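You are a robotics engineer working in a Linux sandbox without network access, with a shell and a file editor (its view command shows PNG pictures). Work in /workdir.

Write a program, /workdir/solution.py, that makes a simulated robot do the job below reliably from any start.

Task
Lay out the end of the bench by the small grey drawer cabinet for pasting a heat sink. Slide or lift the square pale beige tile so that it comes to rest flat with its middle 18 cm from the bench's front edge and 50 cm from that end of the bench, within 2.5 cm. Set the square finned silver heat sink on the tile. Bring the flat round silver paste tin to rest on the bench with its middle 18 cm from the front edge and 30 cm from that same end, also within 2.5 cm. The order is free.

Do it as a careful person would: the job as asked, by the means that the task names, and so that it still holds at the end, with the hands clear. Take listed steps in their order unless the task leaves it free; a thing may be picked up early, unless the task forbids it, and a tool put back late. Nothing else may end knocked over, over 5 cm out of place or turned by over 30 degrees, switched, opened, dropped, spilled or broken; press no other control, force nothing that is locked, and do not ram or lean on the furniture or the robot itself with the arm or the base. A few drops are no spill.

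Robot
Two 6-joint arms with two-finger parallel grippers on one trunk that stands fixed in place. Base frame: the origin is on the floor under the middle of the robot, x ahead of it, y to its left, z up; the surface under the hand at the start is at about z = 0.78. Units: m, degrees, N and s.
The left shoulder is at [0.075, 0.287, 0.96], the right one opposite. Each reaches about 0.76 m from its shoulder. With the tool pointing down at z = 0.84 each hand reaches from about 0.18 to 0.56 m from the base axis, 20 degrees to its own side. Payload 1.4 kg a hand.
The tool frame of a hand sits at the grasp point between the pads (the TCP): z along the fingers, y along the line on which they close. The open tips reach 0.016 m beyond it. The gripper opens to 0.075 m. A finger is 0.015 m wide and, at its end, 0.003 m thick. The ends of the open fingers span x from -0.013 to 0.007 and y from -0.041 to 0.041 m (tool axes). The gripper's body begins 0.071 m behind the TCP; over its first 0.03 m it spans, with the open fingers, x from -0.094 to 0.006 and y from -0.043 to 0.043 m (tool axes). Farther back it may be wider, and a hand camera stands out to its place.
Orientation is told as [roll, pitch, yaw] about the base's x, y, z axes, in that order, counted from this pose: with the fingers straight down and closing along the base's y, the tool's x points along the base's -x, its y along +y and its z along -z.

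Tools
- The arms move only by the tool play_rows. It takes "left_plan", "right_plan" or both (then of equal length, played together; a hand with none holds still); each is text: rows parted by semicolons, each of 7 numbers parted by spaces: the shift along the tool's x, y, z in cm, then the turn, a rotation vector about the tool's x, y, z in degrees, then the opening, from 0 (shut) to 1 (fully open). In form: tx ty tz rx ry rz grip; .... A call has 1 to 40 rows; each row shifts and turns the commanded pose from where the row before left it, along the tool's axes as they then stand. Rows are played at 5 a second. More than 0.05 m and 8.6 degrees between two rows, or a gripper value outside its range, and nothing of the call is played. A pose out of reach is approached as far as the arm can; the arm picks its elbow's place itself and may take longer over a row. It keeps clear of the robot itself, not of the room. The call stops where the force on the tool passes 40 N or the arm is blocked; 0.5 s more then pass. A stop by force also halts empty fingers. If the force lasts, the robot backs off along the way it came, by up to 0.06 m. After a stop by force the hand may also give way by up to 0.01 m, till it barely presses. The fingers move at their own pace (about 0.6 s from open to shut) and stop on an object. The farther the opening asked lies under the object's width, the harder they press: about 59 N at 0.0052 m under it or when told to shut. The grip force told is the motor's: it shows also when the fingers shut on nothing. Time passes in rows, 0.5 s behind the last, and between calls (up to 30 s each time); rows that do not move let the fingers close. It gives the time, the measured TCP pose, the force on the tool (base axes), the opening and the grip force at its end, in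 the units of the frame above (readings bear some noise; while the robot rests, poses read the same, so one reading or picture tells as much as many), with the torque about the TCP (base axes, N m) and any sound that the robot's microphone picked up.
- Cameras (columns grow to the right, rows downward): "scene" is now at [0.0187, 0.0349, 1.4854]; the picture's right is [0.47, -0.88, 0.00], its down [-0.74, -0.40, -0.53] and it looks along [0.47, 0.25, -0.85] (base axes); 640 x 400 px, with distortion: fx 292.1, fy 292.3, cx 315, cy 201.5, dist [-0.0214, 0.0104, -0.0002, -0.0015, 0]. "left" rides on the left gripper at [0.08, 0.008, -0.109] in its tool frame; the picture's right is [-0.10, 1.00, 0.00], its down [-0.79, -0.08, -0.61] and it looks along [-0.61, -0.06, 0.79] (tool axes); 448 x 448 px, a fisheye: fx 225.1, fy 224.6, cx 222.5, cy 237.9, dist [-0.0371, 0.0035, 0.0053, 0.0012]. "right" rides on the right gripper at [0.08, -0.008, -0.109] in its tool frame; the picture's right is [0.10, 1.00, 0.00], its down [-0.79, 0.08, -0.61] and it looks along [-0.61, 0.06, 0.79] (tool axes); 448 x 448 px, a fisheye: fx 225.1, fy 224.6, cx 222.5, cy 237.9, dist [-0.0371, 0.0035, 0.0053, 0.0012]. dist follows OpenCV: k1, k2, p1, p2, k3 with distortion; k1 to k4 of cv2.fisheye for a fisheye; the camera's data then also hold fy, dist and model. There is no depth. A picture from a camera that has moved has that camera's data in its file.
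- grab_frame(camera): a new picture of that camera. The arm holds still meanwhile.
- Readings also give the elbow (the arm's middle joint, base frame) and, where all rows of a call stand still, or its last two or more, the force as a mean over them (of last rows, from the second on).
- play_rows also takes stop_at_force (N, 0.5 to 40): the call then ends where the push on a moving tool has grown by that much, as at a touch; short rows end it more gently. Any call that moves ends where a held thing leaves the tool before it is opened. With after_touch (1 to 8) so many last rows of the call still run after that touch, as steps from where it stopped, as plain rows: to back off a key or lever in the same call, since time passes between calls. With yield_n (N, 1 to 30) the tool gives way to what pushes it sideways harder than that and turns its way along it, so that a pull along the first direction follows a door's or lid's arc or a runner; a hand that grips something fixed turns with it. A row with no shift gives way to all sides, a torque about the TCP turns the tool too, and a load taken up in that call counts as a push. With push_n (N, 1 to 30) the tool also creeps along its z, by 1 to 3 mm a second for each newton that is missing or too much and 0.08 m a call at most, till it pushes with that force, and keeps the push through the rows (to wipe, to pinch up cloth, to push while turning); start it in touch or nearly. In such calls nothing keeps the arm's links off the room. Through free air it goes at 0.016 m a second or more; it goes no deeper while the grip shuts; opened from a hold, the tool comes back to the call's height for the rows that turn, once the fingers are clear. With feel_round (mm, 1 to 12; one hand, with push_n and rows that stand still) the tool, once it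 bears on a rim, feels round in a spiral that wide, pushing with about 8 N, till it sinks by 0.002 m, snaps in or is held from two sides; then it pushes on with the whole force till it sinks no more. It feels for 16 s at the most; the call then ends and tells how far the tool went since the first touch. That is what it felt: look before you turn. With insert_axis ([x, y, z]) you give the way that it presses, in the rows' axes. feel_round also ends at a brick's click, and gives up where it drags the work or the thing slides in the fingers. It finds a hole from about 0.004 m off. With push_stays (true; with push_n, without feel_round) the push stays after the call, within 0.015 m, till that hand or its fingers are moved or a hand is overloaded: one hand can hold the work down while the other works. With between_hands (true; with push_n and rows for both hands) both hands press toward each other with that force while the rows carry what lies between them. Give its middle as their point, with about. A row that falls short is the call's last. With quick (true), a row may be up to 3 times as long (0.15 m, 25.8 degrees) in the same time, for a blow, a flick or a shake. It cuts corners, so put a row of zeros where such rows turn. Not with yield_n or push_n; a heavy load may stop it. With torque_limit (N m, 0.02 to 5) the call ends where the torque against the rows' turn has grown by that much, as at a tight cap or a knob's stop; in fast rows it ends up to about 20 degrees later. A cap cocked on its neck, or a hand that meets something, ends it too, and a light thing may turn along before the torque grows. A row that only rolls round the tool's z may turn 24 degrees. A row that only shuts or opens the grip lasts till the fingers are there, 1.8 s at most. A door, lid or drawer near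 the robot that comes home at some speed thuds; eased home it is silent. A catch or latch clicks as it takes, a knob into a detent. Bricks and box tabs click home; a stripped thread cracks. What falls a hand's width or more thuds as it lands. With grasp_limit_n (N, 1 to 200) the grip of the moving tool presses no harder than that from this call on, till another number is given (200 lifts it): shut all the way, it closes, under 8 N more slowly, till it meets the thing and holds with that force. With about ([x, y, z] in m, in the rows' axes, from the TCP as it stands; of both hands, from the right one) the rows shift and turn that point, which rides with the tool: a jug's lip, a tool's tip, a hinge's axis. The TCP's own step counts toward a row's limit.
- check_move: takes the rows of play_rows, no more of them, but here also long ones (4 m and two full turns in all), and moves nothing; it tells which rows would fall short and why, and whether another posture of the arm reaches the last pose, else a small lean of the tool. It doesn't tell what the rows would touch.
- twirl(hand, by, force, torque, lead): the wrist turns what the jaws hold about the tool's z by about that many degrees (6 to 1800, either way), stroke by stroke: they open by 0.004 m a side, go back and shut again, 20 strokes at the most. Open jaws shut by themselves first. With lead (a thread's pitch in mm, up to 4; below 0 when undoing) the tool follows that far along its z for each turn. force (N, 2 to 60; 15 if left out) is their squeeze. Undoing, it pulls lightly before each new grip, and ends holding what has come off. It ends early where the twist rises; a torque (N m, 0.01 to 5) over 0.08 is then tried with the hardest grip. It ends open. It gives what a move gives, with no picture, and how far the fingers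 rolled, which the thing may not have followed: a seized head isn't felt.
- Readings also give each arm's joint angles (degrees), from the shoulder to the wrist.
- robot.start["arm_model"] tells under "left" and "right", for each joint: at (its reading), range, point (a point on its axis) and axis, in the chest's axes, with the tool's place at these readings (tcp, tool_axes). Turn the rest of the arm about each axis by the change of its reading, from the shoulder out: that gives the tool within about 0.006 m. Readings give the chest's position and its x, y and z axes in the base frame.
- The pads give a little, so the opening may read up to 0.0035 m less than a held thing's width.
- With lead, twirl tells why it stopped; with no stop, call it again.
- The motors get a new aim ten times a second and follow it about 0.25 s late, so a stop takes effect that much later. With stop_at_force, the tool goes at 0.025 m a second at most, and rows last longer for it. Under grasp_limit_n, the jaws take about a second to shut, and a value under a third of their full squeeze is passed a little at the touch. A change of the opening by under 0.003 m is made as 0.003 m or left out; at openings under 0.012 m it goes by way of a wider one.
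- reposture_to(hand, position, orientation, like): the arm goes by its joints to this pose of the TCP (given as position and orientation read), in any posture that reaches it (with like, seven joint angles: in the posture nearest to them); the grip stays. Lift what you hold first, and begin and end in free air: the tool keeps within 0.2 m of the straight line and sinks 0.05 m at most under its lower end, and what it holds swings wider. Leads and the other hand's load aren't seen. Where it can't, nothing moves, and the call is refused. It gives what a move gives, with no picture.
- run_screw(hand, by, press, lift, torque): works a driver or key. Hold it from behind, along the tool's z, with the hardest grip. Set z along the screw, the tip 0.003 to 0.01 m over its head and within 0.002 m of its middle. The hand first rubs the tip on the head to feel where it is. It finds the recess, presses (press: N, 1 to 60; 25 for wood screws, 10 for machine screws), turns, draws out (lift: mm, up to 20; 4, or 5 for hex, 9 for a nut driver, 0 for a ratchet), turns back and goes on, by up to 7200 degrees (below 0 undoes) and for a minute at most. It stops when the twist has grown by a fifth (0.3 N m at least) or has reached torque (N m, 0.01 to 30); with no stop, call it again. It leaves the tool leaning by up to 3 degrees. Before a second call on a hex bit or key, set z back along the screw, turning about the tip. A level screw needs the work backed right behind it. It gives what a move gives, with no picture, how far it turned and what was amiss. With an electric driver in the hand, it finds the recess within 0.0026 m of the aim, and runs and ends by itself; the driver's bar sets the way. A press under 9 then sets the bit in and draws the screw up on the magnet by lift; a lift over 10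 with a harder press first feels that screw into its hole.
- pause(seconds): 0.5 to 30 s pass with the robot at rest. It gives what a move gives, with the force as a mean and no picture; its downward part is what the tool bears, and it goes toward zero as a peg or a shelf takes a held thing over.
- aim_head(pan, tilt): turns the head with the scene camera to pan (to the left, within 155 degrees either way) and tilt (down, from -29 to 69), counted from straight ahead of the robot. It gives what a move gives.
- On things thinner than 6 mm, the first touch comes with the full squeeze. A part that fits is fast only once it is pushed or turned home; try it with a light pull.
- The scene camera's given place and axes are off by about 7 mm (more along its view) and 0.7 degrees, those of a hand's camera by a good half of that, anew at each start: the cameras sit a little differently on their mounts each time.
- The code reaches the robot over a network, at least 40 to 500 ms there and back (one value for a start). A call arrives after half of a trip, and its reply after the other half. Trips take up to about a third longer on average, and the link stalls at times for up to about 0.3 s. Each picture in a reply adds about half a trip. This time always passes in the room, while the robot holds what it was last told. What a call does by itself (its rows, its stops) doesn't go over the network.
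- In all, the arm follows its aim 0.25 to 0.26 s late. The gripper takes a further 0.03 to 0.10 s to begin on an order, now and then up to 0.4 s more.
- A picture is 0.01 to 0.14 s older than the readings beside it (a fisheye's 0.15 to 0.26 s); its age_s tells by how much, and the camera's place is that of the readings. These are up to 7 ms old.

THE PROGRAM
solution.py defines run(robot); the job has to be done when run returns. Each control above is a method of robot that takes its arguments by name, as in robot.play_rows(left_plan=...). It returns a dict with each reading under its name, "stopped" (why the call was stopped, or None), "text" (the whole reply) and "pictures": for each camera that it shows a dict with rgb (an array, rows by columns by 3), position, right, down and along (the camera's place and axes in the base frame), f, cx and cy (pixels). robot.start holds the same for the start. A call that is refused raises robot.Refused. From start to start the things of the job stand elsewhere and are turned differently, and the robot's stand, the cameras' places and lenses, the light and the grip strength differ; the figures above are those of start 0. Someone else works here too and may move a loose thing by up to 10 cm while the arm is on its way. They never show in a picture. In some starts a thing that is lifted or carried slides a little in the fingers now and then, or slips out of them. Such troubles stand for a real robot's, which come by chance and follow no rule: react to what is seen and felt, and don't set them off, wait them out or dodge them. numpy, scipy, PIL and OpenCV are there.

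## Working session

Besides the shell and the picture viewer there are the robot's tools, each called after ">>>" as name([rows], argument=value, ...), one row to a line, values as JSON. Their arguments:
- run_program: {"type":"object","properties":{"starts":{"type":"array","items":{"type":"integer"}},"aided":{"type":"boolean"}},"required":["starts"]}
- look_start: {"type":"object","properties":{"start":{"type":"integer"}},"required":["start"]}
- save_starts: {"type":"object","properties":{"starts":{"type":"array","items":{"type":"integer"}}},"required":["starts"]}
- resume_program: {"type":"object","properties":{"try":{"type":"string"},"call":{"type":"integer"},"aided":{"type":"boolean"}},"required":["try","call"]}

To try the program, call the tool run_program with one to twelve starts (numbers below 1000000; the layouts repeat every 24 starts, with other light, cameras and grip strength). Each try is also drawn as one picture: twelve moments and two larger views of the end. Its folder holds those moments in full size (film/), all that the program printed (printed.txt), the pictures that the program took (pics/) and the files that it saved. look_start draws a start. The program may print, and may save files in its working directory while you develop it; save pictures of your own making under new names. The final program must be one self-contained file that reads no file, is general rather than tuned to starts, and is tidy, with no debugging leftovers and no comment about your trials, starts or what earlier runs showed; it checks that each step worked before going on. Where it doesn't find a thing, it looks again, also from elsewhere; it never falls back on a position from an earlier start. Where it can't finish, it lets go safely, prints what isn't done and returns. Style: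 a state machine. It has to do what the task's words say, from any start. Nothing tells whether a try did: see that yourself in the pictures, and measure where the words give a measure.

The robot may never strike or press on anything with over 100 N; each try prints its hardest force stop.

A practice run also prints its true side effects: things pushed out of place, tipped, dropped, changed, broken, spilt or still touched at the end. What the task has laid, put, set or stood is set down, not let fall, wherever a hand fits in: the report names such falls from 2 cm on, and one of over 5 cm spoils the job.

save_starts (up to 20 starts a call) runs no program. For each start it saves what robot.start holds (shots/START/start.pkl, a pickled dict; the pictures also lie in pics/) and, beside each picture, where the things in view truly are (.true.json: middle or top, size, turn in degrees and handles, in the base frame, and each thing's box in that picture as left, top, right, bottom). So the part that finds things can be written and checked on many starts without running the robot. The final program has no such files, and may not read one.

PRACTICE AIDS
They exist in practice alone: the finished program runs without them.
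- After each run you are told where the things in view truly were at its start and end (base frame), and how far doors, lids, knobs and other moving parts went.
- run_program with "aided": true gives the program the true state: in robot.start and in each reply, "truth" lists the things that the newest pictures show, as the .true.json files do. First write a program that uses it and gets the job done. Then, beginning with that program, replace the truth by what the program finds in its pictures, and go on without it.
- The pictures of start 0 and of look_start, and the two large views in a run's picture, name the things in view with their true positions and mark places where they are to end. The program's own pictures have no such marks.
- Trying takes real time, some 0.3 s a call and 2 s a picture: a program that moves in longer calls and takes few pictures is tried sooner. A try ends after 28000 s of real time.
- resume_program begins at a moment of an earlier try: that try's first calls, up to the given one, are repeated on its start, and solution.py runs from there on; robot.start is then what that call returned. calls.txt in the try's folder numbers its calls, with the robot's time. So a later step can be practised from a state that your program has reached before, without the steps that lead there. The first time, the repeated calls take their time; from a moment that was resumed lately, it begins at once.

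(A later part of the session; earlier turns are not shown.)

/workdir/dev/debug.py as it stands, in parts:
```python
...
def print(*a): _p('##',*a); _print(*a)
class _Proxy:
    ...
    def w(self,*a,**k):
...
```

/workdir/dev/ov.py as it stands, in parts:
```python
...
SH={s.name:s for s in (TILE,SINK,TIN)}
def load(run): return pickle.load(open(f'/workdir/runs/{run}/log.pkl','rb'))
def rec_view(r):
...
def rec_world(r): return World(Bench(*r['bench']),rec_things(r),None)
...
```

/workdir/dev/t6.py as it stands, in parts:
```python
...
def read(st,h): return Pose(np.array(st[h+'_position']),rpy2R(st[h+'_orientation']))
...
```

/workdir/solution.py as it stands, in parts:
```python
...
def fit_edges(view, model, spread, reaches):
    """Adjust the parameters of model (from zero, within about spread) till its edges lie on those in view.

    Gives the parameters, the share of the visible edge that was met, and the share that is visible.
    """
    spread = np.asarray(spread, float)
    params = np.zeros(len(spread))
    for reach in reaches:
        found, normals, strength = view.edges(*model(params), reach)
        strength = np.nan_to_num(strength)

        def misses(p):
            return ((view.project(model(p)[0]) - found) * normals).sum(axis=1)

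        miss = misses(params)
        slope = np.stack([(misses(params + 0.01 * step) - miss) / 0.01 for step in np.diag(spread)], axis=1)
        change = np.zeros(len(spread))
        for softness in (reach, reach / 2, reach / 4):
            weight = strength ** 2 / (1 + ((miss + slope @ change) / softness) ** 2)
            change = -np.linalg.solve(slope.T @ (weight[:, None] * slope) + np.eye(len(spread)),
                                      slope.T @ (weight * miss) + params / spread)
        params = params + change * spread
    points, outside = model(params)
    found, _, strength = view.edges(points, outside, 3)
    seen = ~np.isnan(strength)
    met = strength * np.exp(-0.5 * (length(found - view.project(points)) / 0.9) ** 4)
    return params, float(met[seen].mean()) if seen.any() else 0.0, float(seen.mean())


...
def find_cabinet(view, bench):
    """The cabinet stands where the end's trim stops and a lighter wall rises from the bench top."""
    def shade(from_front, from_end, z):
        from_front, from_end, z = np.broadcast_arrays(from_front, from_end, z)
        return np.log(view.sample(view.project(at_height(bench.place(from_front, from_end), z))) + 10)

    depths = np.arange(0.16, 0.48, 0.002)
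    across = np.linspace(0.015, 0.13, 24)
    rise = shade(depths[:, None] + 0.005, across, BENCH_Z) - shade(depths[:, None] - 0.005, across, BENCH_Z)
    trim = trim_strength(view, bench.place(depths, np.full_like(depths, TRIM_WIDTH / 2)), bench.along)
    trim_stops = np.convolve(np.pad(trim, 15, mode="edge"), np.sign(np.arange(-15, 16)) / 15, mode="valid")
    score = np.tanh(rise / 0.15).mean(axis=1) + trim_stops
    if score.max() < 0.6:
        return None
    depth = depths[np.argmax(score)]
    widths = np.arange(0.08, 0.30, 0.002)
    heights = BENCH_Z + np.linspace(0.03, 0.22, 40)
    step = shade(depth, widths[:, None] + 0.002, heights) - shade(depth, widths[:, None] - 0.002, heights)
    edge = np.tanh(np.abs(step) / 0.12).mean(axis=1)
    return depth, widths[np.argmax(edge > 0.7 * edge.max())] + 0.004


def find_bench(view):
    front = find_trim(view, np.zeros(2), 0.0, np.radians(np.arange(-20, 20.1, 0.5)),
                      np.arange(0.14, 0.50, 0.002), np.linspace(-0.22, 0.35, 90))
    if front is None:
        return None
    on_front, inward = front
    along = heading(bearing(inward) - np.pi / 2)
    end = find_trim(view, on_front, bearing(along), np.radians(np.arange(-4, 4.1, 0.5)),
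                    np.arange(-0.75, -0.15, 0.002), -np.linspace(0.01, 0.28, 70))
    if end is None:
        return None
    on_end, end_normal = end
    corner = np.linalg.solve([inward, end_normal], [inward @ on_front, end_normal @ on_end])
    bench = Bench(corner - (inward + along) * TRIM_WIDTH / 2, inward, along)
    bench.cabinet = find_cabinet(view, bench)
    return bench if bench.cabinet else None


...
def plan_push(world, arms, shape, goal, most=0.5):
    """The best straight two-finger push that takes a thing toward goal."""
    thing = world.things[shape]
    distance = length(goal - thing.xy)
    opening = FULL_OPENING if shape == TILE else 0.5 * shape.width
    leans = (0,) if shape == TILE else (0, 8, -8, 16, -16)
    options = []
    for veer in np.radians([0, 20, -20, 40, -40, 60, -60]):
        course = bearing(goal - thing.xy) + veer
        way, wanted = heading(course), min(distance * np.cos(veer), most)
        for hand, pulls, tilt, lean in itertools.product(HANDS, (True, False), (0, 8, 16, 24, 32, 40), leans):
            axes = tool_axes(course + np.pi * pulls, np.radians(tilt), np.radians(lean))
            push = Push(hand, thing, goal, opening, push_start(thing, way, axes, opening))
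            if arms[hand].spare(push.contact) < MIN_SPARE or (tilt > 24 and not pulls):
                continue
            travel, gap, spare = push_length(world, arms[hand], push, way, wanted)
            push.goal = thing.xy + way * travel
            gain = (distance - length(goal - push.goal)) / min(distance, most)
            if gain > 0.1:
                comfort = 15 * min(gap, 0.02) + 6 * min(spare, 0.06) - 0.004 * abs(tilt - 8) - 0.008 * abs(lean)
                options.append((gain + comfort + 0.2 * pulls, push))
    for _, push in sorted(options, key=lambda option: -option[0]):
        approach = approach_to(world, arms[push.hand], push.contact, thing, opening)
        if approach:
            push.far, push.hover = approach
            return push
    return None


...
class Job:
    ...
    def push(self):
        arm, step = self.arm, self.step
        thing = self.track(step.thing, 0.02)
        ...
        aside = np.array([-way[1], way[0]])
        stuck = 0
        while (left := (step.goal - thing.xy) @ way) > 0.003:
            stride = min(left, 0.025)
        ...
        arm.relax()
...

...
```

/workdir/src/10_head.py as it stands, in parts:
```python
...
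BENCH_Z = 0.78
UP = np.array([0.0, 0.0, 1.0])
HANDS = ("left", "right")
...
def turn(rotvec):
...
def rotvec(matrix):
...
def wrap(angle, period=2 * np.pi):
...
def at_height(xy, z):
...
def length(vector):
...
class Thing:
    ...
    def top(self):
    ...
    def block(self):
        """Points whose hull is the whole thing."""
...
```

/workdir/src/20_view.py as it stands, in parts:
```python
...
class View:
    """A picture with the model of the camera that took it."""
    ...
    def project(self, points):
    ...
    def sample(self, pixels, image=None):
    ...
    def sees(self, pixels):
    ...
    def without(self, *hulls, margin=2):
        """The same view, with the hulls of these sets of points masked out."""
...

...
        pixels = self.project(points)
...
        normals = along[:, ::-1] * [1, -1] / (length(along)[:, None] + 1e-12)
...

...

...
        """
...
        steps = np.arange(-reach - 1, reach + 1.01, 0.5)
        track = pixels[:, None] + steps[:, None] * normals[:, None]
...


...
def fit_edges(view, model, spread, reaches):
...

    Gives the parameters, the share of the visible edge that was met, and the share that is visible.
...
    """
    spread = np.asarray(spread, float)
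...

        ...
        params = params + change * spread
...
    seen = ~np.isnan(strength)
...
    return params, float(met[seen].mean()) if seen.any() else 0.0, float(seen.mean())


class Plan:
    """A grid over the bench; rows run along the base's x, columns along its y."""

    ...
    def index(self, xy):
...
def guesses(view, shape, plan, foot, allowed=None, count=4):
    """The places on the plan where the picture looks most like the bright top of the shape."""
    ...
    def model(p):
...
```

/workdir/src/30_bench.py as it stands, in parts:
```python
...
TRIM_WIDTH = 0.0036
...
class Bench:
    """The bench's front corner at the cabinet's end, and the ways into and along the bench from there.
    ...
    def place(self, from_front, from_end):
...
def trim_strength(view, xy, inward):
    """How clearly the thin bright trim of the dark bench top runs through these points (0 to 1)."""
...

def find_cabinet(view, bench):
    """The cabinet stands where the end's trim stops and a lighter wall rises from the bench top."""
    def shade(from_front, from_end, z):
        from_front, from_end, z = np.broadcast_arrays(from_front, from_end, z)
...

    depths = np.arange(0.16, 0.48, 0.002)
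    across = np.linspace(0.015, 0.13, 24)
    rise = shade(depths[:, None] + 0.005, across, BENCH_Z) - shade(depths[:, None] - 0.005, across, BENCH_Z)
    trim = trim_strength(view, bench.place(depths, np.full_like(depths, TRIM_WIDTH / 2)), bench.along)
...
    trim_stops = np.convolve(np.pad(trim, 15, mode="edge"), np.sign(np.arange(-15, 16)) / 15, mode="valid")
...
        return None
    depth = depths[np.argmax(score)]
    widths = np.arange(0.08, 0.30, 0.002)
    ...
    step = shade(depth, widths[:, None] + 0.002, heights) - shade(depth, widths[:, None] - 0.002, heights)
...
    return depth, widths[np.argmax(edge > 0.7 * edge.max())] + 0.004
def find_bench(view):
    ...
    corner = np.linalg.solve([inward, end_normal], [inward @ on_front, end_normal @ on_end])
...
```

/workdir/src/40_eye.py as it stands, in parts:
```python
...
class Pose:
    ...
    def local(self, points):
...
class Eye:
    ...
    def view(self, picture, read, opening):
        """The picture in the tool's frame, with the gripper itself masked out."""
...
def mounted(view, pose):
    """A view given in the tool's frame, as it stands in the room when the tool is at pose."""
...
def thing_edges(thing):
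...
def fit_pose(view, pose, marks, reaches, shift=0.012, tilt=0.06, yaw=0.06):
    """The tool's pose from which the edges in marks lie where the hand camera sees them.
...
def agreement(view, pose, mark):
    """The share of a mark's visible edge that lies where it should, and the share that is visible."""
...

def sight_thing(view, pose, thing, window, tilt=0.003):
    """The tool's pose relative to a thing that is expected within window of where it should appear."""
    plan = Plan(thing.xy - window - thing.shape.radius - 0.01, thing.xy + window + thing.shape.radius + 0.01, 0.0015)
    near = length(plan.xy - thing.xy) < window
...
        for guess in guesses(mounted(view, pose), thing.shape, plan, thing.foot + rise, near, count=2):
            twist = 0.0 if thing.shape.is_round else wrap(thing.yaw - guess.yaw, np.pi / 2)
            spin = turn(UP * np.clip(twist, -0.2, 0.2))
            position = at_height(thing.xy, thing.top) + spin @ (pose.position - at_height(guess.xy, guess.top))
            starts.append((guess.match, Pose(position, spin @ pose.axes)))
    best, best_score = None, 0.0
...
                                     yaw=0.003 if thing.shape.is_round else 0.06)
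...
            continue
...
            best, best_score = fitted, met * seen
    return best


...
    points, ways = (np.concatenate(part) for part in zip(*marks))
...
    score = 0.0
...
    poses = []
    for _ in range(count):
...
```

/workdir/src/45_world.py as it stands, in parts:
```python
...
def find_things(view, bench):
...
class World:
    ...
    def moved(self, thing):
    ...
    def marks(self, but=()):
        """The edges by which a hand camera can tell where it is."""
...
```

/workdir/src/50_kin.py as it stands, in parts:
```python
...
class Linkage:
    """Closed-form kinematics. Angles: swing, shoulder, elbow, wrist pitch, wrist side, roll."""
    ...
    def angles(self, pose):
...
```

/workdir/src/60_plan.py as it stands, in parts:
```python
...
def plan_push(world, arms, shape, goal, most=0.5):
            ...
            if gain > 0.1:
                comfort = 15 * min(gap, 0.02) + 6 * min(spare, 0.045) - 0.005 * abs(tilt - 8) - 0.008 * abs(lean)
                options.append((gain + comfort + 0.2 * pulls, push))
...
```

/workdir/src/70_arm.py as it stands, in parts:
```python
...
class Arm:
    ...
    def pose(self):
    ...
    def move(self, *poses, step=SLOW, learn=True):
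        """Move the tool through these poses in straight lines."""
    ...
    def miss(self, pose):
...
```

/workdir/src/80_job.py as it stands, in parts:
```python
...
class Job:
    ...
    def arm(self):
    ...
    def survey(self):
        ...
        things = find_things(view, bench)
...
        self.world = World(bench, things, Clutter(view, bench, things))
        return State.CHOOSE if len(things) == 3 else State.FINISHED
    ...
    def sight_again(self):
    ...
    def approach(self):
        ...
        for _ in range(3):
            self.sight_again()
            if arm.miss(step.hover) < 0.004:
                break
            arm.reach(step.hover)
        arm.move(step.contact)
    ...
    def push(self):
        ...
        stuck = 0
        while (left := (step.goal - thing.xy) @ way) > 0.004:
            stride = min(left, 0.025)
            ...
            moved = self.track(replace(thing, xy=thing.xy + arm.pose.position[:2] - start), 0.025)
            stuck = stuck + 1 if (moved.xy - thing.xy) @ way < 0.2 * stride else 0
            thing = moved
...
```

View /workdir/v/a.png

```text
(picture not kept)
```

```bash
cd /workdir; python3 - <<'EOF'
p='src/20_view.py'; s=open(p).read()
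a=s.index('    def edges(self'); b=s.index('        steps = np.arange(-reach - 1')
s=s[:a]+'''    def crossings(self, points, ways):
        """The pixels of edge points, and the edge's normals in the picture, toward its dark side."""
        pixels = self.project(points)
        along = self.project(points + ways[:, 1] * 1e-3) - pixels
        normals = along[:, ::-1] * [1, -1] / (length(along)[:, None] + 1e-12)
        outward = self.project(points + ways[:, 0] * 1e-3) - pixels
        return pixels, normals * np.sign((normals * outward).sum(axis=1))[:, None]

    def edges(self, points, ways, reach):
        """Look across expected edges from bright to dark, up to reach pixels each way.

        Gives the pixel where each edge was found, its normal in the picture and its strength (0 to 1; nan if hidden).
        """
        pixels, normals = self.crossings(points, ways)
'''+s[b:]
s=s.replace('''    Gives the parameters, the share of the visible edge that was met, and the share that is visible.
''','''    Gives the parameters, the share of the visible edge that was met, and the share that is visible.
    An edge before a background as bright as the thing itself isn't visible.
''')
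a=s.index('    points, outside = model(params)'); b=s.index('class Plan')
s=s[:a]+'''    points, ways = model(params)
    found, normals, strength = view.edges(points, ways, 3)
    pixels = view.project(points)
    met = strength * np.exp(-0.5 * (length(found - pixels) / 0.9) ** 4)
    seen = ~np.isnan(strength)
    if np.any(met > 0.7):
        inside, outside = (view.sample(pixels + side * normals) for side in (-1.5, 2.5))
        seen &= (met > 0.7) | (np.minimum(inside, outside) < 0.7 * np.median(inside[met > 0.7]))
    return params, float(met[seen].mean()) if seen.any() else 0.0, float(seen.mean())


'''+s[b:]
open(p,'w').write(s)

p='src/40_eye.py'; s=open(p).read()
a=s.index('def sight_thing(')
s=s[:a]+'''def sight_thing(view, pose, thing, window, tilt=0.003):
    """The tool's pose relative to a thing that is expected within window of where it should appear."""
    plan = Plan(thing.xy - window - thing.shape.radius - 0.01, thing.xy + window + thing.shape.radius + 0.01, 0.0015)
    near = length(plan.xy - thing.xy) < window
    starts = [(np.inf, pose)]
    for rise in np.arange(-3, 4) * min(window / 5, 0.006):
        for guess in guesses(mounted(view, pose), thing.shape, plan, thing.foot + rise, near, count=2):
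            twist = 0.0 if thing.shape.is_round else wrap(thing.yaw - guess.yaw, np.pi / 2)
            spin = turn(UP * np.clip(twist, -0.2, 0.2))
            position = at_height(thing.xy, thing.top) + spin @ (pose.position - at_height(guess.xy, guess.top))
            starts.append((guess.match, Pose(position, spin @ pose.axes)))
    best, best_score = None, 0.0
    for _, start in sorted(starts, key=lambda item: -item[0])[:6]:
        fitted, met, seen = fit_pose(view, start, [thing_edges(thing)], (6, 4, 3, 2, 2), tilt=tilt,
                                     yaw=0.003 if thing.shape.is_round else 0.06)
        if length(rotvec(fitted.axes @ pose.axes.T)) > 0.25 or abs(fitted.position[2] - pose.position[2]) > 0.03:
            continue
        if met > 0.72 and seen > 0.35 and met * seen > best_score:
            best, best_score = fitted, met * seen
    return best


def likely_turns(view, pose, rough, pivot, marks, count=4):
    """Poses that see the pivot as rough does, turned a little from pose so that the marks come near edges."""
    points, ways = (np.concatenate(part) for part in zip(*marks))
    normals = mounted(view, rough).crossings(points, ways)[1]
    spins = np.radians(list(itertools.product(np.arange(-7.5, 7.6, 1.5), repeat=3)))
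    axes = turn(spins) @ pose.axes
    pixels = view.project((points - pivot) @ axes + rough.local(pivot))
    score = 0.0
    for size in (3, 7):
        bright = view.sample(pixels - size / 2 * normals, ndimage.maximum_filter(view.grey, size))
        dark = view.sample(pixels + size / 2 * normals, ndimage.minimum_filter(view.grey, size))
        score += (np.clip((bright - dark) / (0.6 * dark + 25), 0, 1) * view.sees(pixels)).sum(axis=1)
    score -= 300 * length(spins) ** 2
    poses = []
    for _ in range(count):
        best = np.argmax(score)
        poses.append(Pose(pivot - axes[best] @ rough.local(pivot), axes[best]))
        score[length(spins - spins[best]) < 0.05] = -np.inf
    return poses


def sight(view, pose, thing, marks, window):
    """The tool's pose on the map, from the thing and from other marks in view.

    Gives None if the thing isn't there, else the pose and whether the other marks bear it out.
    """
    rough = sight_thing(view, pose, thing, window, tilt=0.03)
    if rough is None:
        return None
    own, fits = thing_edges(thing), []
    for start in likely_turns(view, pose, rough, at_height(thing.xy, thing.top), [own, *marks]):
        fitted = fit_pose(view, start, [own, own, *marks], (7, 5, 4, 3, 2), tilt=0.03, yaw=0.03)[0]
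        fits.append((np.array([agreement(view, fitted, mark) for mark in [own, *marks]]).T, fitted))
    (met, seen), fitted = max(fits, key=lambda fit: fit[0][0] @ fit[0][1])
    met, seen = met[1:], seen[1:]
    if met @ seen < 0.4 * seen.sum() or np.any((seen > 0.8) & (met < 0.3)):
        return rough, seen.sum() < 0.5
    return fit_pose(view, fitted, [own], (4, 3, 2, 2), 0.004, 0.003, 0.003)[0], True
'''
open(p,'w').write(s)

p='src/30_bench.py'; s=open(p).read()
a=s.index('def find_cabinet'); b=s.index('    depth = depths[np.argmax(score)]')
s=s[:a]+'''def find_cabinet(view, bench):
    """The cabinet stands where the end's trim stops and a lighter wall rises from the bench top."""
    def shade(from_front, from_end, z):
        from_front, from_end, z = np.broadcast_arrays(from_front, from_end, z)
        pixels = view.project(at_height(bench.place(from_front, from_end), z))
        return np.where(view.sees(pixels), np.log(view.sample(pixels) + 10), np.nan)

    depths = np.arange(0.16, 0.48, 0.002)
    across = np.linspace(0.015, 0.13, 24)
    rise = shade(depths[:, None] + 0.005, across, BENCH_Z) - shade(depths[:, None] - 0.005, across, BENCH_Z)
    trim = trim_strength(view, bench.place(depths, np.full_like(depths, TRIM_WIDTH / 2)), bench.along)
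    trim[np.isnan(shade(depths, 0.01, BENCH_Z))] = 0.5
    trim_stops = np.convolve(np.pad(trim, 15, mode="edge"), np.sign(np.arange(-15, 16)) / 15, mode="valid")
    score = np.nan_to_num(np.tanh(rise / 0.15)).mean(axis=1) + trim_stops
    if score.max() < 0.5:
        return None
'''+s[b:]
s=s.replace("edge = np.tanh(np.abs(step) / 0.12).mean(axis=1)","edge = np.nan_to_num(np.tanh(np.abs(step) / 0.12)).mean(axis=1)")
s=s.replace('''    bench = Bench(corner - (inward + along) * TRIM_WIDTH / 2, inward, along)
    bench.cabinet = find_cabinet(view, bench)
    return bench if bench.cabinet else None
''','''    return Bench(corner - (inward + along) * TRIM_WIDTH / 2, inward, along)
''')
open(p,'w').write(s)

p='src/80_job.py'; s=open(p).read()
s=s.replace('''        self.world = World(bench''','''        bench.cabinet = find_cabinet(view.without(*(thing.block() for thing in things.values())), bench)
        self.world = World(bench''')
s=s.replace('''        self.sight_again()
        if arm.miss(step.contact) > 0.003:
            arm.move(step.contact)
''','')
s=s.replace("@ way) > 0.003:","@ way) > 0.004:").replace("if (moved.xy - thing.xy) @ way < 0.2 * stride else 0","if (moved.xy - thing.xy) @ way < 0.2 * stride else 0")
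open(p,'w').write(s)
p='src/60_plan.py'; s=open(p).read()
s=s.replace('6 * min(spare, 0.06) - 0.004 * abs(tilt - 8)','6 * min(spare, 0.045) - 0.005 * abs(tilt - 8)')
open(p,'w').write(s)
EOF
cd dev; cat > t10.py <<'EOF'
from ov import *
import time
for s in range(24,32):
    st,log=pickle.load(open(f'/workdir/runs/007_start{s}/log.pkl','rb')); o=[]
    for t,r in log:
        if t=='scene':
            v=View(r['pictures']['scene']); b=find_bench(v); th=find_things(v,b)
            c=find_cabinet(v.without(*(t.block() for t in th.values())),b); o.append('%s %s'%(c and np.round(np.array(c)*1e3).astype(int),''.join('%d'%min(9,t.match*10) for t in th.values())))
    print(s,*o,sep=' | ')
EOF
python3 t10.py
cat > t11.py <<'EOF'
from ov import *
import time,re
# first looks of each approach, and later looks
for run in sys.argv[1:]:
    st,log=load(run); lines=open(f'/workdir/runs/{run}/debug.txt').read().splitlines(); Ls={h:Linkage(st,h) for h in HANDS}
    first=False
    for l in lines:
        if l.startswith('  plan'): shape=[s for n,s in SH.items() if n in l][0]; first=True; live=True
        if l.startswith(('PUSH','CARRY','WITHDRAW')): live=False
        m=re.match(r'   pic (\d+) (left|right)',l)
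        if m and live:
            i=int(m[1]); r=log[i]; v=rec_view(r); w=rec_world(r); w.bench.cabinet=(0.313,0.165); rd=Pose(*r['read']); S=turn(-UP*Ls[m[2]].angles(rd)[0]); t0=time.time()
            if first:
                res=sight(v,rd,w.things[shape],w.marks([shape]),0.05); p,ok=res if res else (None,None); first=False
            else:
                p=sight_thing(v,Pose(rd.position+sh,tw@rd.axes),w.things[shape],0.02); ok='  '
            if p is None: print(run,i,shape.name,'NONE'); continue
            sh=p.position-rd.position; tw=p.axes@rd.axes.T
            print(run,i,m[2],shape.name,ok,sh*1e3,np.degrees(S@rotvec(tw)),' '.join('%.1f/%.1f'%agreement(v,p,k) for k in [thing_edges(w.things[shape])]+w.marks([shape])),'%.1fs'%(time.time()-t0))
EOF
python3 t11.py 011_start27 011_start28
```

```text
24 | [314 164] 999 | [314 166] 999 | [314 164] 999 | [314 164] 999 | [314 164] 999
25 | [310 164] 999 | [312 164] 999 | [312 162] 999 | [312 164] 999 | [310 164] 999
26 | [316 168] 998 | [318 168] 998 | [320 168] 998 | [316 166] 999 | [318 168] 997
27 | [316 166] 998 | [318 166] 998 | [314 168] 999 | [316 166] 998 | [316 168] 999
28 | [314 164] 999 | [312 166] 999 | [316 164] 999 | [316 164] 999 | [312 166] 999
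29 | [316 166] 999 | [318 164] 999 | [318 166] 999 | [314 164] 999 | [318 166] 999
30 | [316 164] 999 | [316 166] 999 | [316 164] 999 | [314 164] 999 | [312 166] 999
31 | [316 166] 999 | [318 166] 999 | [318 166] 999 | [316 166] 999 | [316 166] 999
011_start27 1 right tile True [-19.    1.6   4.8] [ 0.8 -5.5 -1.7] 1.0/1.0 0.9/1.0 0.8/1.0 1.0/0.6 1.0/0.3 0.6s
011_start27 2 right tile    [-20.4   1.2   2. ] [ 0.4 -5.5 -1.9] 1.0/1.0 0.9/0.9 0.7/1.0 0.9/0.4 1.0/0.1 0.4s
011_start27 15 right tile True [-3.5 -6.4  4.8] [ 0.1 -6.5 -1.5] 1.0/1.0 0.0/0.0 0.0/0.0 0.0/0.0 0.0/0.0 0.5s
011_start27 16 right tile    [-3.3 -7.   4.6] [ 0.5 -6.5 -1.3] 1.0/1.0 0.0/0.0 0.0/0.0 0.0/0.0 0.0/0.0 0.3s
011_start27 24 left paste tin True [  0.7 -16.   -5.8] [ 3.5  5.1 -2.8] 0.9/0.8 0.0/0.0 0.1/0.8 0.0/0.3 0.2/0.7 0.2s
011_start27 26 left paste tin False [ -5.1 -17.  -12.5] [ 1.7  0.8 -0. ] 1.0/0.8 0.0/0.0 0.0/1.0 0.0/0.3 0.0/0.0 0.1s
011_start27 27 left paste tin    [ -7.2 -11.5 -11. ] [ 1.6  0.9 -0. ] 1.0/1.0 0.0/0.0 0.0/0.5 0.0/0.2 0.0/0.0 0.0s
011_start27 28 left paste tin    [ -6.6 -10.3 -10.5] [ 1.6  0.9 -0. ] 1.0/1.0 0.0/0.0 0.0/0.5 0.0/0.2 0.0/0.0 0.0s
011_start27 29 left paste tin    [-6.2 -9.6 -8.5] [ 1.6  0.9 -0. ] 1.0/1.0 0.0/0.0 0.0/0.4 0.0/0.2 0.0/0.0 0.0s
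011_start27 34 left heat sink True [-4.5 -5.4  2.4] [2.6 3.4 1.2] 1.0/1.0 0.0/0.0 0.0/0.0 1.0/0.1 1.0/0.7 0.4s
011_start27 35 left heat sink    [-7.8 -6.3  1.4] [3.  3.  0.9] 0.9/0.7 0.0/0.0 0.0/0.0 0.0/0.0 0.9/0.7 0.2s
011_start27 36 left heat sink    [-7.9 -6.6  1.4] [2.9 2.9 1.1] 0.9/0.6 0.0/0.0 0.0/0.0 0.0/0.0 0.9/0.7 0.2s
011_start27 37 heat sink NONE
011_start27 39 left heat sink True [-5.9 -5.6  2. ] [2.6 3.1 1.1] 1.0/1.0 0.0/0.0 0.0/0.0 0.9/0.1 1.0/0.7 0.4s
011_start27 40 left heat sink    [-8.4 -6.9  0.2] [2.9 2.7 0.9] 1.0/0.7 0.0/0.0 0.0/0.0 0.0/0.0 0.9/0.7 0.2s
011_start27 41 left heat sink    [-8.4 -6.9  0.7] [2.9 2.7 0.9] 0.9/0.8 0.0/0.0 0.0/0.0 0.0/0.0 0.9/0.7 0.2s
011_start27 42 heat sink NONE
011_start27 44 left heat sink True [-5.4 -5.5  1.2] [2.7 3.2 1.1] 1.0/1.0 0.0/0.0 0.0/0.0 0.9/0.1 1.0/0.7 0.4s
011_start27 45 left heat sink    [-8.3 -5.3  0.9] [3.1 2.8 1.2] 1.0/0.7 0.0/0.0 0.0/0.0 0.0/0.0 0.9/0.7 0.2s
011_start27 46 left heat sink    [-9.2 -7.5  2.1] [3.  2.9 3.6] 1.0/0.4 0.0/0.0 0.0/0.0 0.0/0.0 0.7/0.5 0.2s
011_start28 1 right tile True [ 7.8 14.8  8.2] [ 0.7 -5.6  2.8] 1.0/1.0 0.9/0.7 1.0/1.0 0.0/0.5 0.9/0.7 0.5s
011_start28 2 right tile    [ 7.6 14.4  6.7] [ 0.4 -5.6  2.9] 1.0/1.0 0.8/0.6 0.9/1.0 0.1/0.4 0.8/0.7 0.4s
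011_start28 14 left paste tin True [2.9 2.7 6.9] [ 4.4 -1.3 -3.5] 1.0/1.0 0.0/0.0 0.9/0.8 0.0/0.0 0.9/0.7 0.2s
011_start28 15 left paste tin    [1.3 3.1 9.1] [ 4.2 -1.8 -3.5] 0.8/1.0 0.0/0.0 0.9/0.4 0.0/0.0 0.8/0.6 0.0s
011_start28 16 paste tin NONE
011_start28 18 left paste tin True [4.  2.8 6.5] [ 4.4 -1.6 -3.6] 0.9/1.0 0.0/0.0 1.0/0.4 0.0/0.0 0.9/0.8 0.2s
011_start28 19 left paste tin    [2.1 3.2 8.5] [ 4.3 -2.  -3.6] 0.8/1.0 0.0/0.0 0.9/0.4 0.0/0.0 0.8/0.6 0.0s
011_start28 20 paste tin NONE
```

```bash
cd /workdir; wc -l src/*.py dev/*.py; cat build.sh; cat src/10_head.py src/20_view.py
```

```text
  111 src/10_head.py
  170 src/20_view.py
   98 src/30_bench.py
  181 src/40_eye.py
   89 src/45_world.py
   70 src/50_kin.py
  282 src/60_plan.py
  154 src/70_arm.py
  205 src/80_job.py
   36 dev/base.py
   29 dev/cam.py
   61 dev/debug.py
   23 dev/e1.py
   38 dev/e2.py
   34 dev/e3.py
   23 dev/e4.py
   17 dev/e5.py
   15 dev/e6.py
    5 dev/lib.py
   24 dev/ov.py
   30 dev/simarm.py
   18 dev/t1.py
    9 dev/t10.py
   19 dev/t11.py
   19 dev/t2.py
   21 dev/t3.py
   54 dev/t4.py
   24 dev/t5.py
   37 dev/t6.py
   16 dev/t7.py
    9 dev/t8.py
    9 dev/t9.py
   19 dev/worlds.py
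 1949 total
#!/bin/sh
cd /workdir
if [ "$1" = final ]; then cat src/*.py > solution.py; else (cat src/*.py; sed 's/VERBOSE/0/' dev/debug.py) > solution.py; fi
python3 -c "compile(open('/workdir/solution.py').read(),'s','exec')"
"""Lay out the end of the bench for pasting a heat sink.

A state machine surveys the bench with the head camera, picks the next step (push the tile, carry the
heat sink, carry the tin), does it under the eye of a hand camera, and surveys again until all is in place.
"""
import copy
import itertools
from dataclasses import dataclass, replace
from enum import Enum

import cv2
import numpy as np
from scipy import ndimage
from scipy.spatial.transform import Rotation

BENCH_Z = 0.78
UP = np.array([0.0, 0.0, 1.0])
HANDS = ("left", "right")


# ---------------------------------------------------------------- geometry

def turn(rotvec):
    return Rotation.from_rotvec(rotvec).as_matrix()


def rotvec(matrix):
    return Rotation.from_matrix(matrix).as_rotvec()


def heading(angle):
    return np.array([np.cos(angle), np.sin(angle)])


def bearing(vector):
    return float(np.arctan2(vector[1], vector[0]))


def wrap(angle, period=2 * np.pi):
    return (angle + period / 2) % period - period / 2


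def at_height(xy, z):
    xy = np.asarray(xy, float)
    return np.concatenate([xy, np.broadcast_to(z, xy.shape[:-1])[..., None]], axis=-1)


def length(vector):
    return np.linalg.norm(vector, axis=-1)


@dataclass(frozen=True)
class Shape:
    name: str
    width: float
    height: float
    is_round: bool
    bevel: float = 0.0

    @property
    def radius(self):
        return self.width / 2 * (1 if self.is_round else np.sqrt(2))


TILE = Shape("tile", 0.100, 0.008, False)
SINK = Shape("heat sink", 0.060, 0.023, False)
TIN = Shape("paste tin", 0.055, 0.018, True, bevel=0.0012)


@dataclass
class Thing:
    """A thing that lies flat: its middle, its turn and the height of what it rests on."""
    shape: Shape
    xy: np.ndarray
    yaw: float = 0.0
    foot: float = BENCH_Z
    match: float = 0.0

    @property
    def top(self):
        return self.foot + self.shape.height

    def outline(self, count=48):
        """Points along the outline in the plane, and their outward normals."""
        half = self.shape.width / 2
        if self.shape.is_round:
            normals = heading(np.arange(count) * 2 * np.pi / count).T
            return self.xy + half * normals, normals
        per_side = count // 4
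        angles = np.repeat(self.yaw + np.arange(4) * np.pi / 2, per_side)
        along = np.tile(np.linspace(-0.85, 0.85, per_side), 4)[:, None]
        normals = heading(angles).T
        return self.xy + half * (normals + along * heading(angles + np.pi / 2).T), normals

    def corners(self):
        """Points in the plane whose hull is the footprint."""
        count = 12 if self.shape.is_round else 4
        return self.xy + self.shape.radius * heading(self.yaw + (np.arange(count) + 0.5) * 2 * np.pi / count).T

    def block(self):
        """Points whose hull is the whole thing."""
        return np.vstack([at_height(self.corners(), z) for z in (self.foot, self.top)])

    def gap(self, xy):
        """Signed distance of points in the plane from the outline."""
        offset = np.asarray(xy)[..., :2] - self.xy
        if self.shape.is_round:
            return length(offset) - self.shape.width / 2
        local = np.abs(offset @ np.array([heading(self.yaw), heading(self.yaw + np.pi / 2)]).T)
        local -= self.shape.width / 2
        return length(np.maximum(local, 0)) + np.minimum(local.max(axis=-1), 0)


# ---------------------------------------------------------------- pictures

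class View:
    """A picture with the model of the camera that took it."""

    def __init__(self, picture):
        self.rgb = np.asarray(picture["rgb"], np.float32)
        self.grey = cv2.GaussianBlur(self.rgb.mean(axis=2), (0, 0), 0.6)
        self.position = np.array(picture["position"], float)
        axes = np.array([picture["right"], picture["down"], picture["along"]], float).T
        self.axes = Rotation.from_matrix(axes).as_matrix()
        self.focal = np.array([picture["f"], picture.get("fy", picture["f"])])
        self.centre = np.array([picture["cx"], picture["cy"]])
        self.dist = np.array(picture.get("dist", np.zeros(5)), float)
        self.fisheye = picture.get("model") == "fisheye"
        self.usable = np.ones(self.grey.shape, np.float32)

    def project(self, points):
        local = (np.asarray(points) - self.position) @ self.axes
        if self.fisheye:
            radius = np.hypot(local[..., 0], local[..., 1]) + 1e-12
            angle = np.arctan2(radius, local[..., 2])
            bent = angle * np.polyval([*self.dist[3::-1], 1], angle ** 2)
            return local[..., :2] * (bent / radius)[..., None] * self.focal + self.centre
        depth = np.maximum(local[..., 2], 1e-3)
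        x, y = local[..., 0] / depth, local[..., 1] / depth
        k1, k2, p1, p2, k3 = self.dist
        r2 = np.minimum(x * x + y * y, 4.0)
        scale = np.polyval([k3, k2, k1, 1], r2)
        bent = [x * scale + 2 * p1 * x * y + p2 * (r2 + 2 * x * x), y * scale + p1 * (r2 + 2 * y * y) + 2 * p2 * x * y]
        return np.stack(bent, axis=-1) * self.focal + self.centre

    def sample(self, pixels, image=None):
        image = self.grey if image is None else image
        return ndimage.map_coordinates(image, [pixels[..., 1], pixels[..., 0]], order=1, cval=0.0)

    def sees(self, pixels):
        return self.sample(pixels, self.usable) > 0.99

    def without(self, *hulls, margin=2):
        """The same view, with the hulls of these sets of points masked out."""
        hidden = np.zeros(self.grey.shape, np.uint8)
        for hull in hulls:
            cv2.fillConvexPoly(hidden, cv2.convexHull(np.round(self.project(hull)).astype(np.int32)), 1)
        view = copy.copy(self)
        view.usable = self.usable * ~ndimage.binary_dilation(hidden, iterations=margin)
        return view

    def crossings(self, points, ways):
        """The pixels of edge points, and the edge's normals in the picture, toward its dark side."""
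        pixels = self.project(points)
        along = self.project(points + ways[:, 1] * 1e-3) - pixels
        normals = along[:, ::-1] * [1, -1] / (length(along)[:, None] + 1e-12)
        outward = self.project(points + ways[:, 0] * 1e-3) - pixels
        return pixels, normals * np.sign((normals * outward).sum(axis=1))[:, None]

    def edges(self, points, ways, reach):
        """Look across expected edges from bright to dark, up to reach pixels each way.

        Gives the pixel where each edge was found, its normal in the picture and its strength (0 to 1; nan if hidden).
        """
        pixels, normals = self.crossings(points, ways)
        steps = np.arange(-reach - 1, reach + 1.01, 0.5)
        track = pixels[:, None] + steps[:, None] * normals[:, None]
        profile = self.sample(track)
        drop = profile[:, :-4] - profile[:, 4:]
        steps = steps[2:-2]
        best = np.argmax((drop * np.exp(-0.5 * (steps / (1.2 * reach)) ** 2))[:, 1:-1], axis=1) + 1
        rows = np.arange(len(points))
        before, peak, after = drop[rows, best - 1], drop[rows, best], drop[rows, best + 1]
        fine = np.clip(0.5 * (after - before) / np.maximum(2 * peak - before - after, 1e-6), -1, 1)
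        found = pixels + (steps[best] + 0.5 * fine)[:, None] * normals
        seen = self.sees(track[rows, best]) & self.sees(track[rows, best + 4]) & self.sees(pixels)
        strength = np.clip(peak / (0.2 * profile[rows, best + 4] + 6), 0, 1)
        return found, normals, np.where(seen, strength, np.nan)


def rim(xy, normals, z):
    """Edge points at height z, each with the way to its dark side and the way along it."""
    ways = np.stack([at_height(normals, 0.0), at_height(normals[:, ::-1] * [-1, 1], 0.0)], axis=1)
    return at_height(xy, z), ways


def fit_edges(view, model, spread, reaches):
    """Adjust the parameters of model (from zero, within about spread) till its edges lie on those in view.

    Gives the parameters, the share of the visible edge that was met, and the share that is visible.
    An edge before a background as bright as the thing itself isn't visible.
    """
    spread = np.asarray(spread, float)
    params = np.zeros(len(spread))
    for reach in reaches:
        found, normals, strength = view.edges(*model(params), reach)
        strength = np.nan_to_num(strength)

        def misses(p):
            return ((view.project(model(p)[0]) - found) * normals).sum(axis=1)

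        miss = misses(params)
        slope = np.stack([(misses(params + 0.01 * step) - miss) / 0.01 for step in np.diag(spread)], axis=1)
        change = np.zeros(len(spread))
        for softness in (reach, reach / 2, reach / 4):
            weight = strength ** 2 / (1 + ((miss + slope @ change) / softness) ** 2)
            change = -np.linalg.solve(slope.T @ (weight[:, None] * slope) + np.eye(len(spread)),
                                      slope.T @ (weight * miss) + params / spread)
        params = params + change * spread
    points, ways = model(params)
    found, normals, strength = view.edges(points, ways, 3)
    pixels = view.project(points)
    met = strength * np.exp(-0.5 * (length(found - pixels) / 0.9) ** 4)
    seen = ~np.isnan(strength)
    if np.any(met > 0.7):
        inside, outside = (view.sample(pixels + side * normals) for side in (-1.5, 2.5))
        seen &= (met > 0.7) | (np.minimum(inside, outside) < 0.7 * np.median(inside[met > 0.7]))
    return params, float(met[seen].mean()) if seen.any() else 0.0, float(seen.mean())


class Plan:
    """A grid over the bench; rows run along the base's x, columns along its y."""

    def __init__(self, low, high, cell):
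        self.low, self.cell = np.array(low, float), cell
        axes = [np.arange(a, b, cell) for a, b in zip(low, high)]
        self.xy = np.stack(np.meshgrid(*axes, indexing="ij"), axis=-1)

    def index(self, xy):
        index = np.round((np.asarray(xy)[..., :2] - self.low) / self.cell).astype(int)
        return tuple(np.clip(index[..., k], 0, self.xy.shape[k] - 1) for k in (0, 1))


def guesses(view, shape, plan, foot, allowed=None, count=4):
    """The places on the plan where the picture looks most like the bright top of the shape."""
    pixels = view.project(at_height(plan.xy, foot + shape.height))
    flat = cv2.GaussianBlur(np.log(view.sample(pixels) + 20), (0, 0), 1.0)
    slope = np.stack(np.gradient(flat), axis=-1)
    slope *= ndimage.binary_erosion(view.sees(pixels), iterations=2)[..., None] / (length(slope)[..., None] + 0.04)
    half = int(shape.radius / plan.cell) + 2
    yaws = [0.0] if shape.is_round else np.radians(np.arange(0, 90, 6))
    scores = np.zeros((len(yaws), *flat.shape), np.float32)
    for score, yaw in zip(scores, yaws):
        xy, normals = Thing(shape, np.zeros(2), yaw).outline(96)
        kernel = np.zeros((2 * half + 1, 2 * half + 1, 2), np.float32)
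        np.add.at(kernel, tuple((np.round(xy / plan.cell).astype(int) + half).T), -normals / len(xy))
        for k in (0, 1):
            score += cv2.filter2D(slope[..., k], -1, kernel[..., k], borderType=cv2.BORDER_CONSTANT)
    best = scores.max(axis=0) * (1 if allowed is None else allowed)
    things = []
    for _ in range(count):
        cell = np.unravel_index(np.argmax(best), best.shape)
        if best[cell] < 0.2:
            break
        things.append(Thing(shape, plan.xy[cell], yaws[np.argmax(scores[:, cell[0], cell[1]])], foot, best[cell]))
        best[length(plan.xy - plan.xy[cell]) < 0.012] = 0
    return things


def settle(view, guess):
    """Fit a guess to the picture; match tells how well shape and size agree."""
    def placed(p):
        return replace(guess, xy=guess.xy + p[:2], yaw=guess.yaw + p[2])

    def model(p):
        thing = placed(p)
        xy, normals = thing.outline()
        return rim(xy + (p[3] - thing.shape.bevel) * normals, normals, thing.top)

    params, met, seen = fit_edges(view, model, (0.01, 0.01, 0.2, 0.0004), (3, 2, 2))
    return replace(placed(params), match=met * seen)
```

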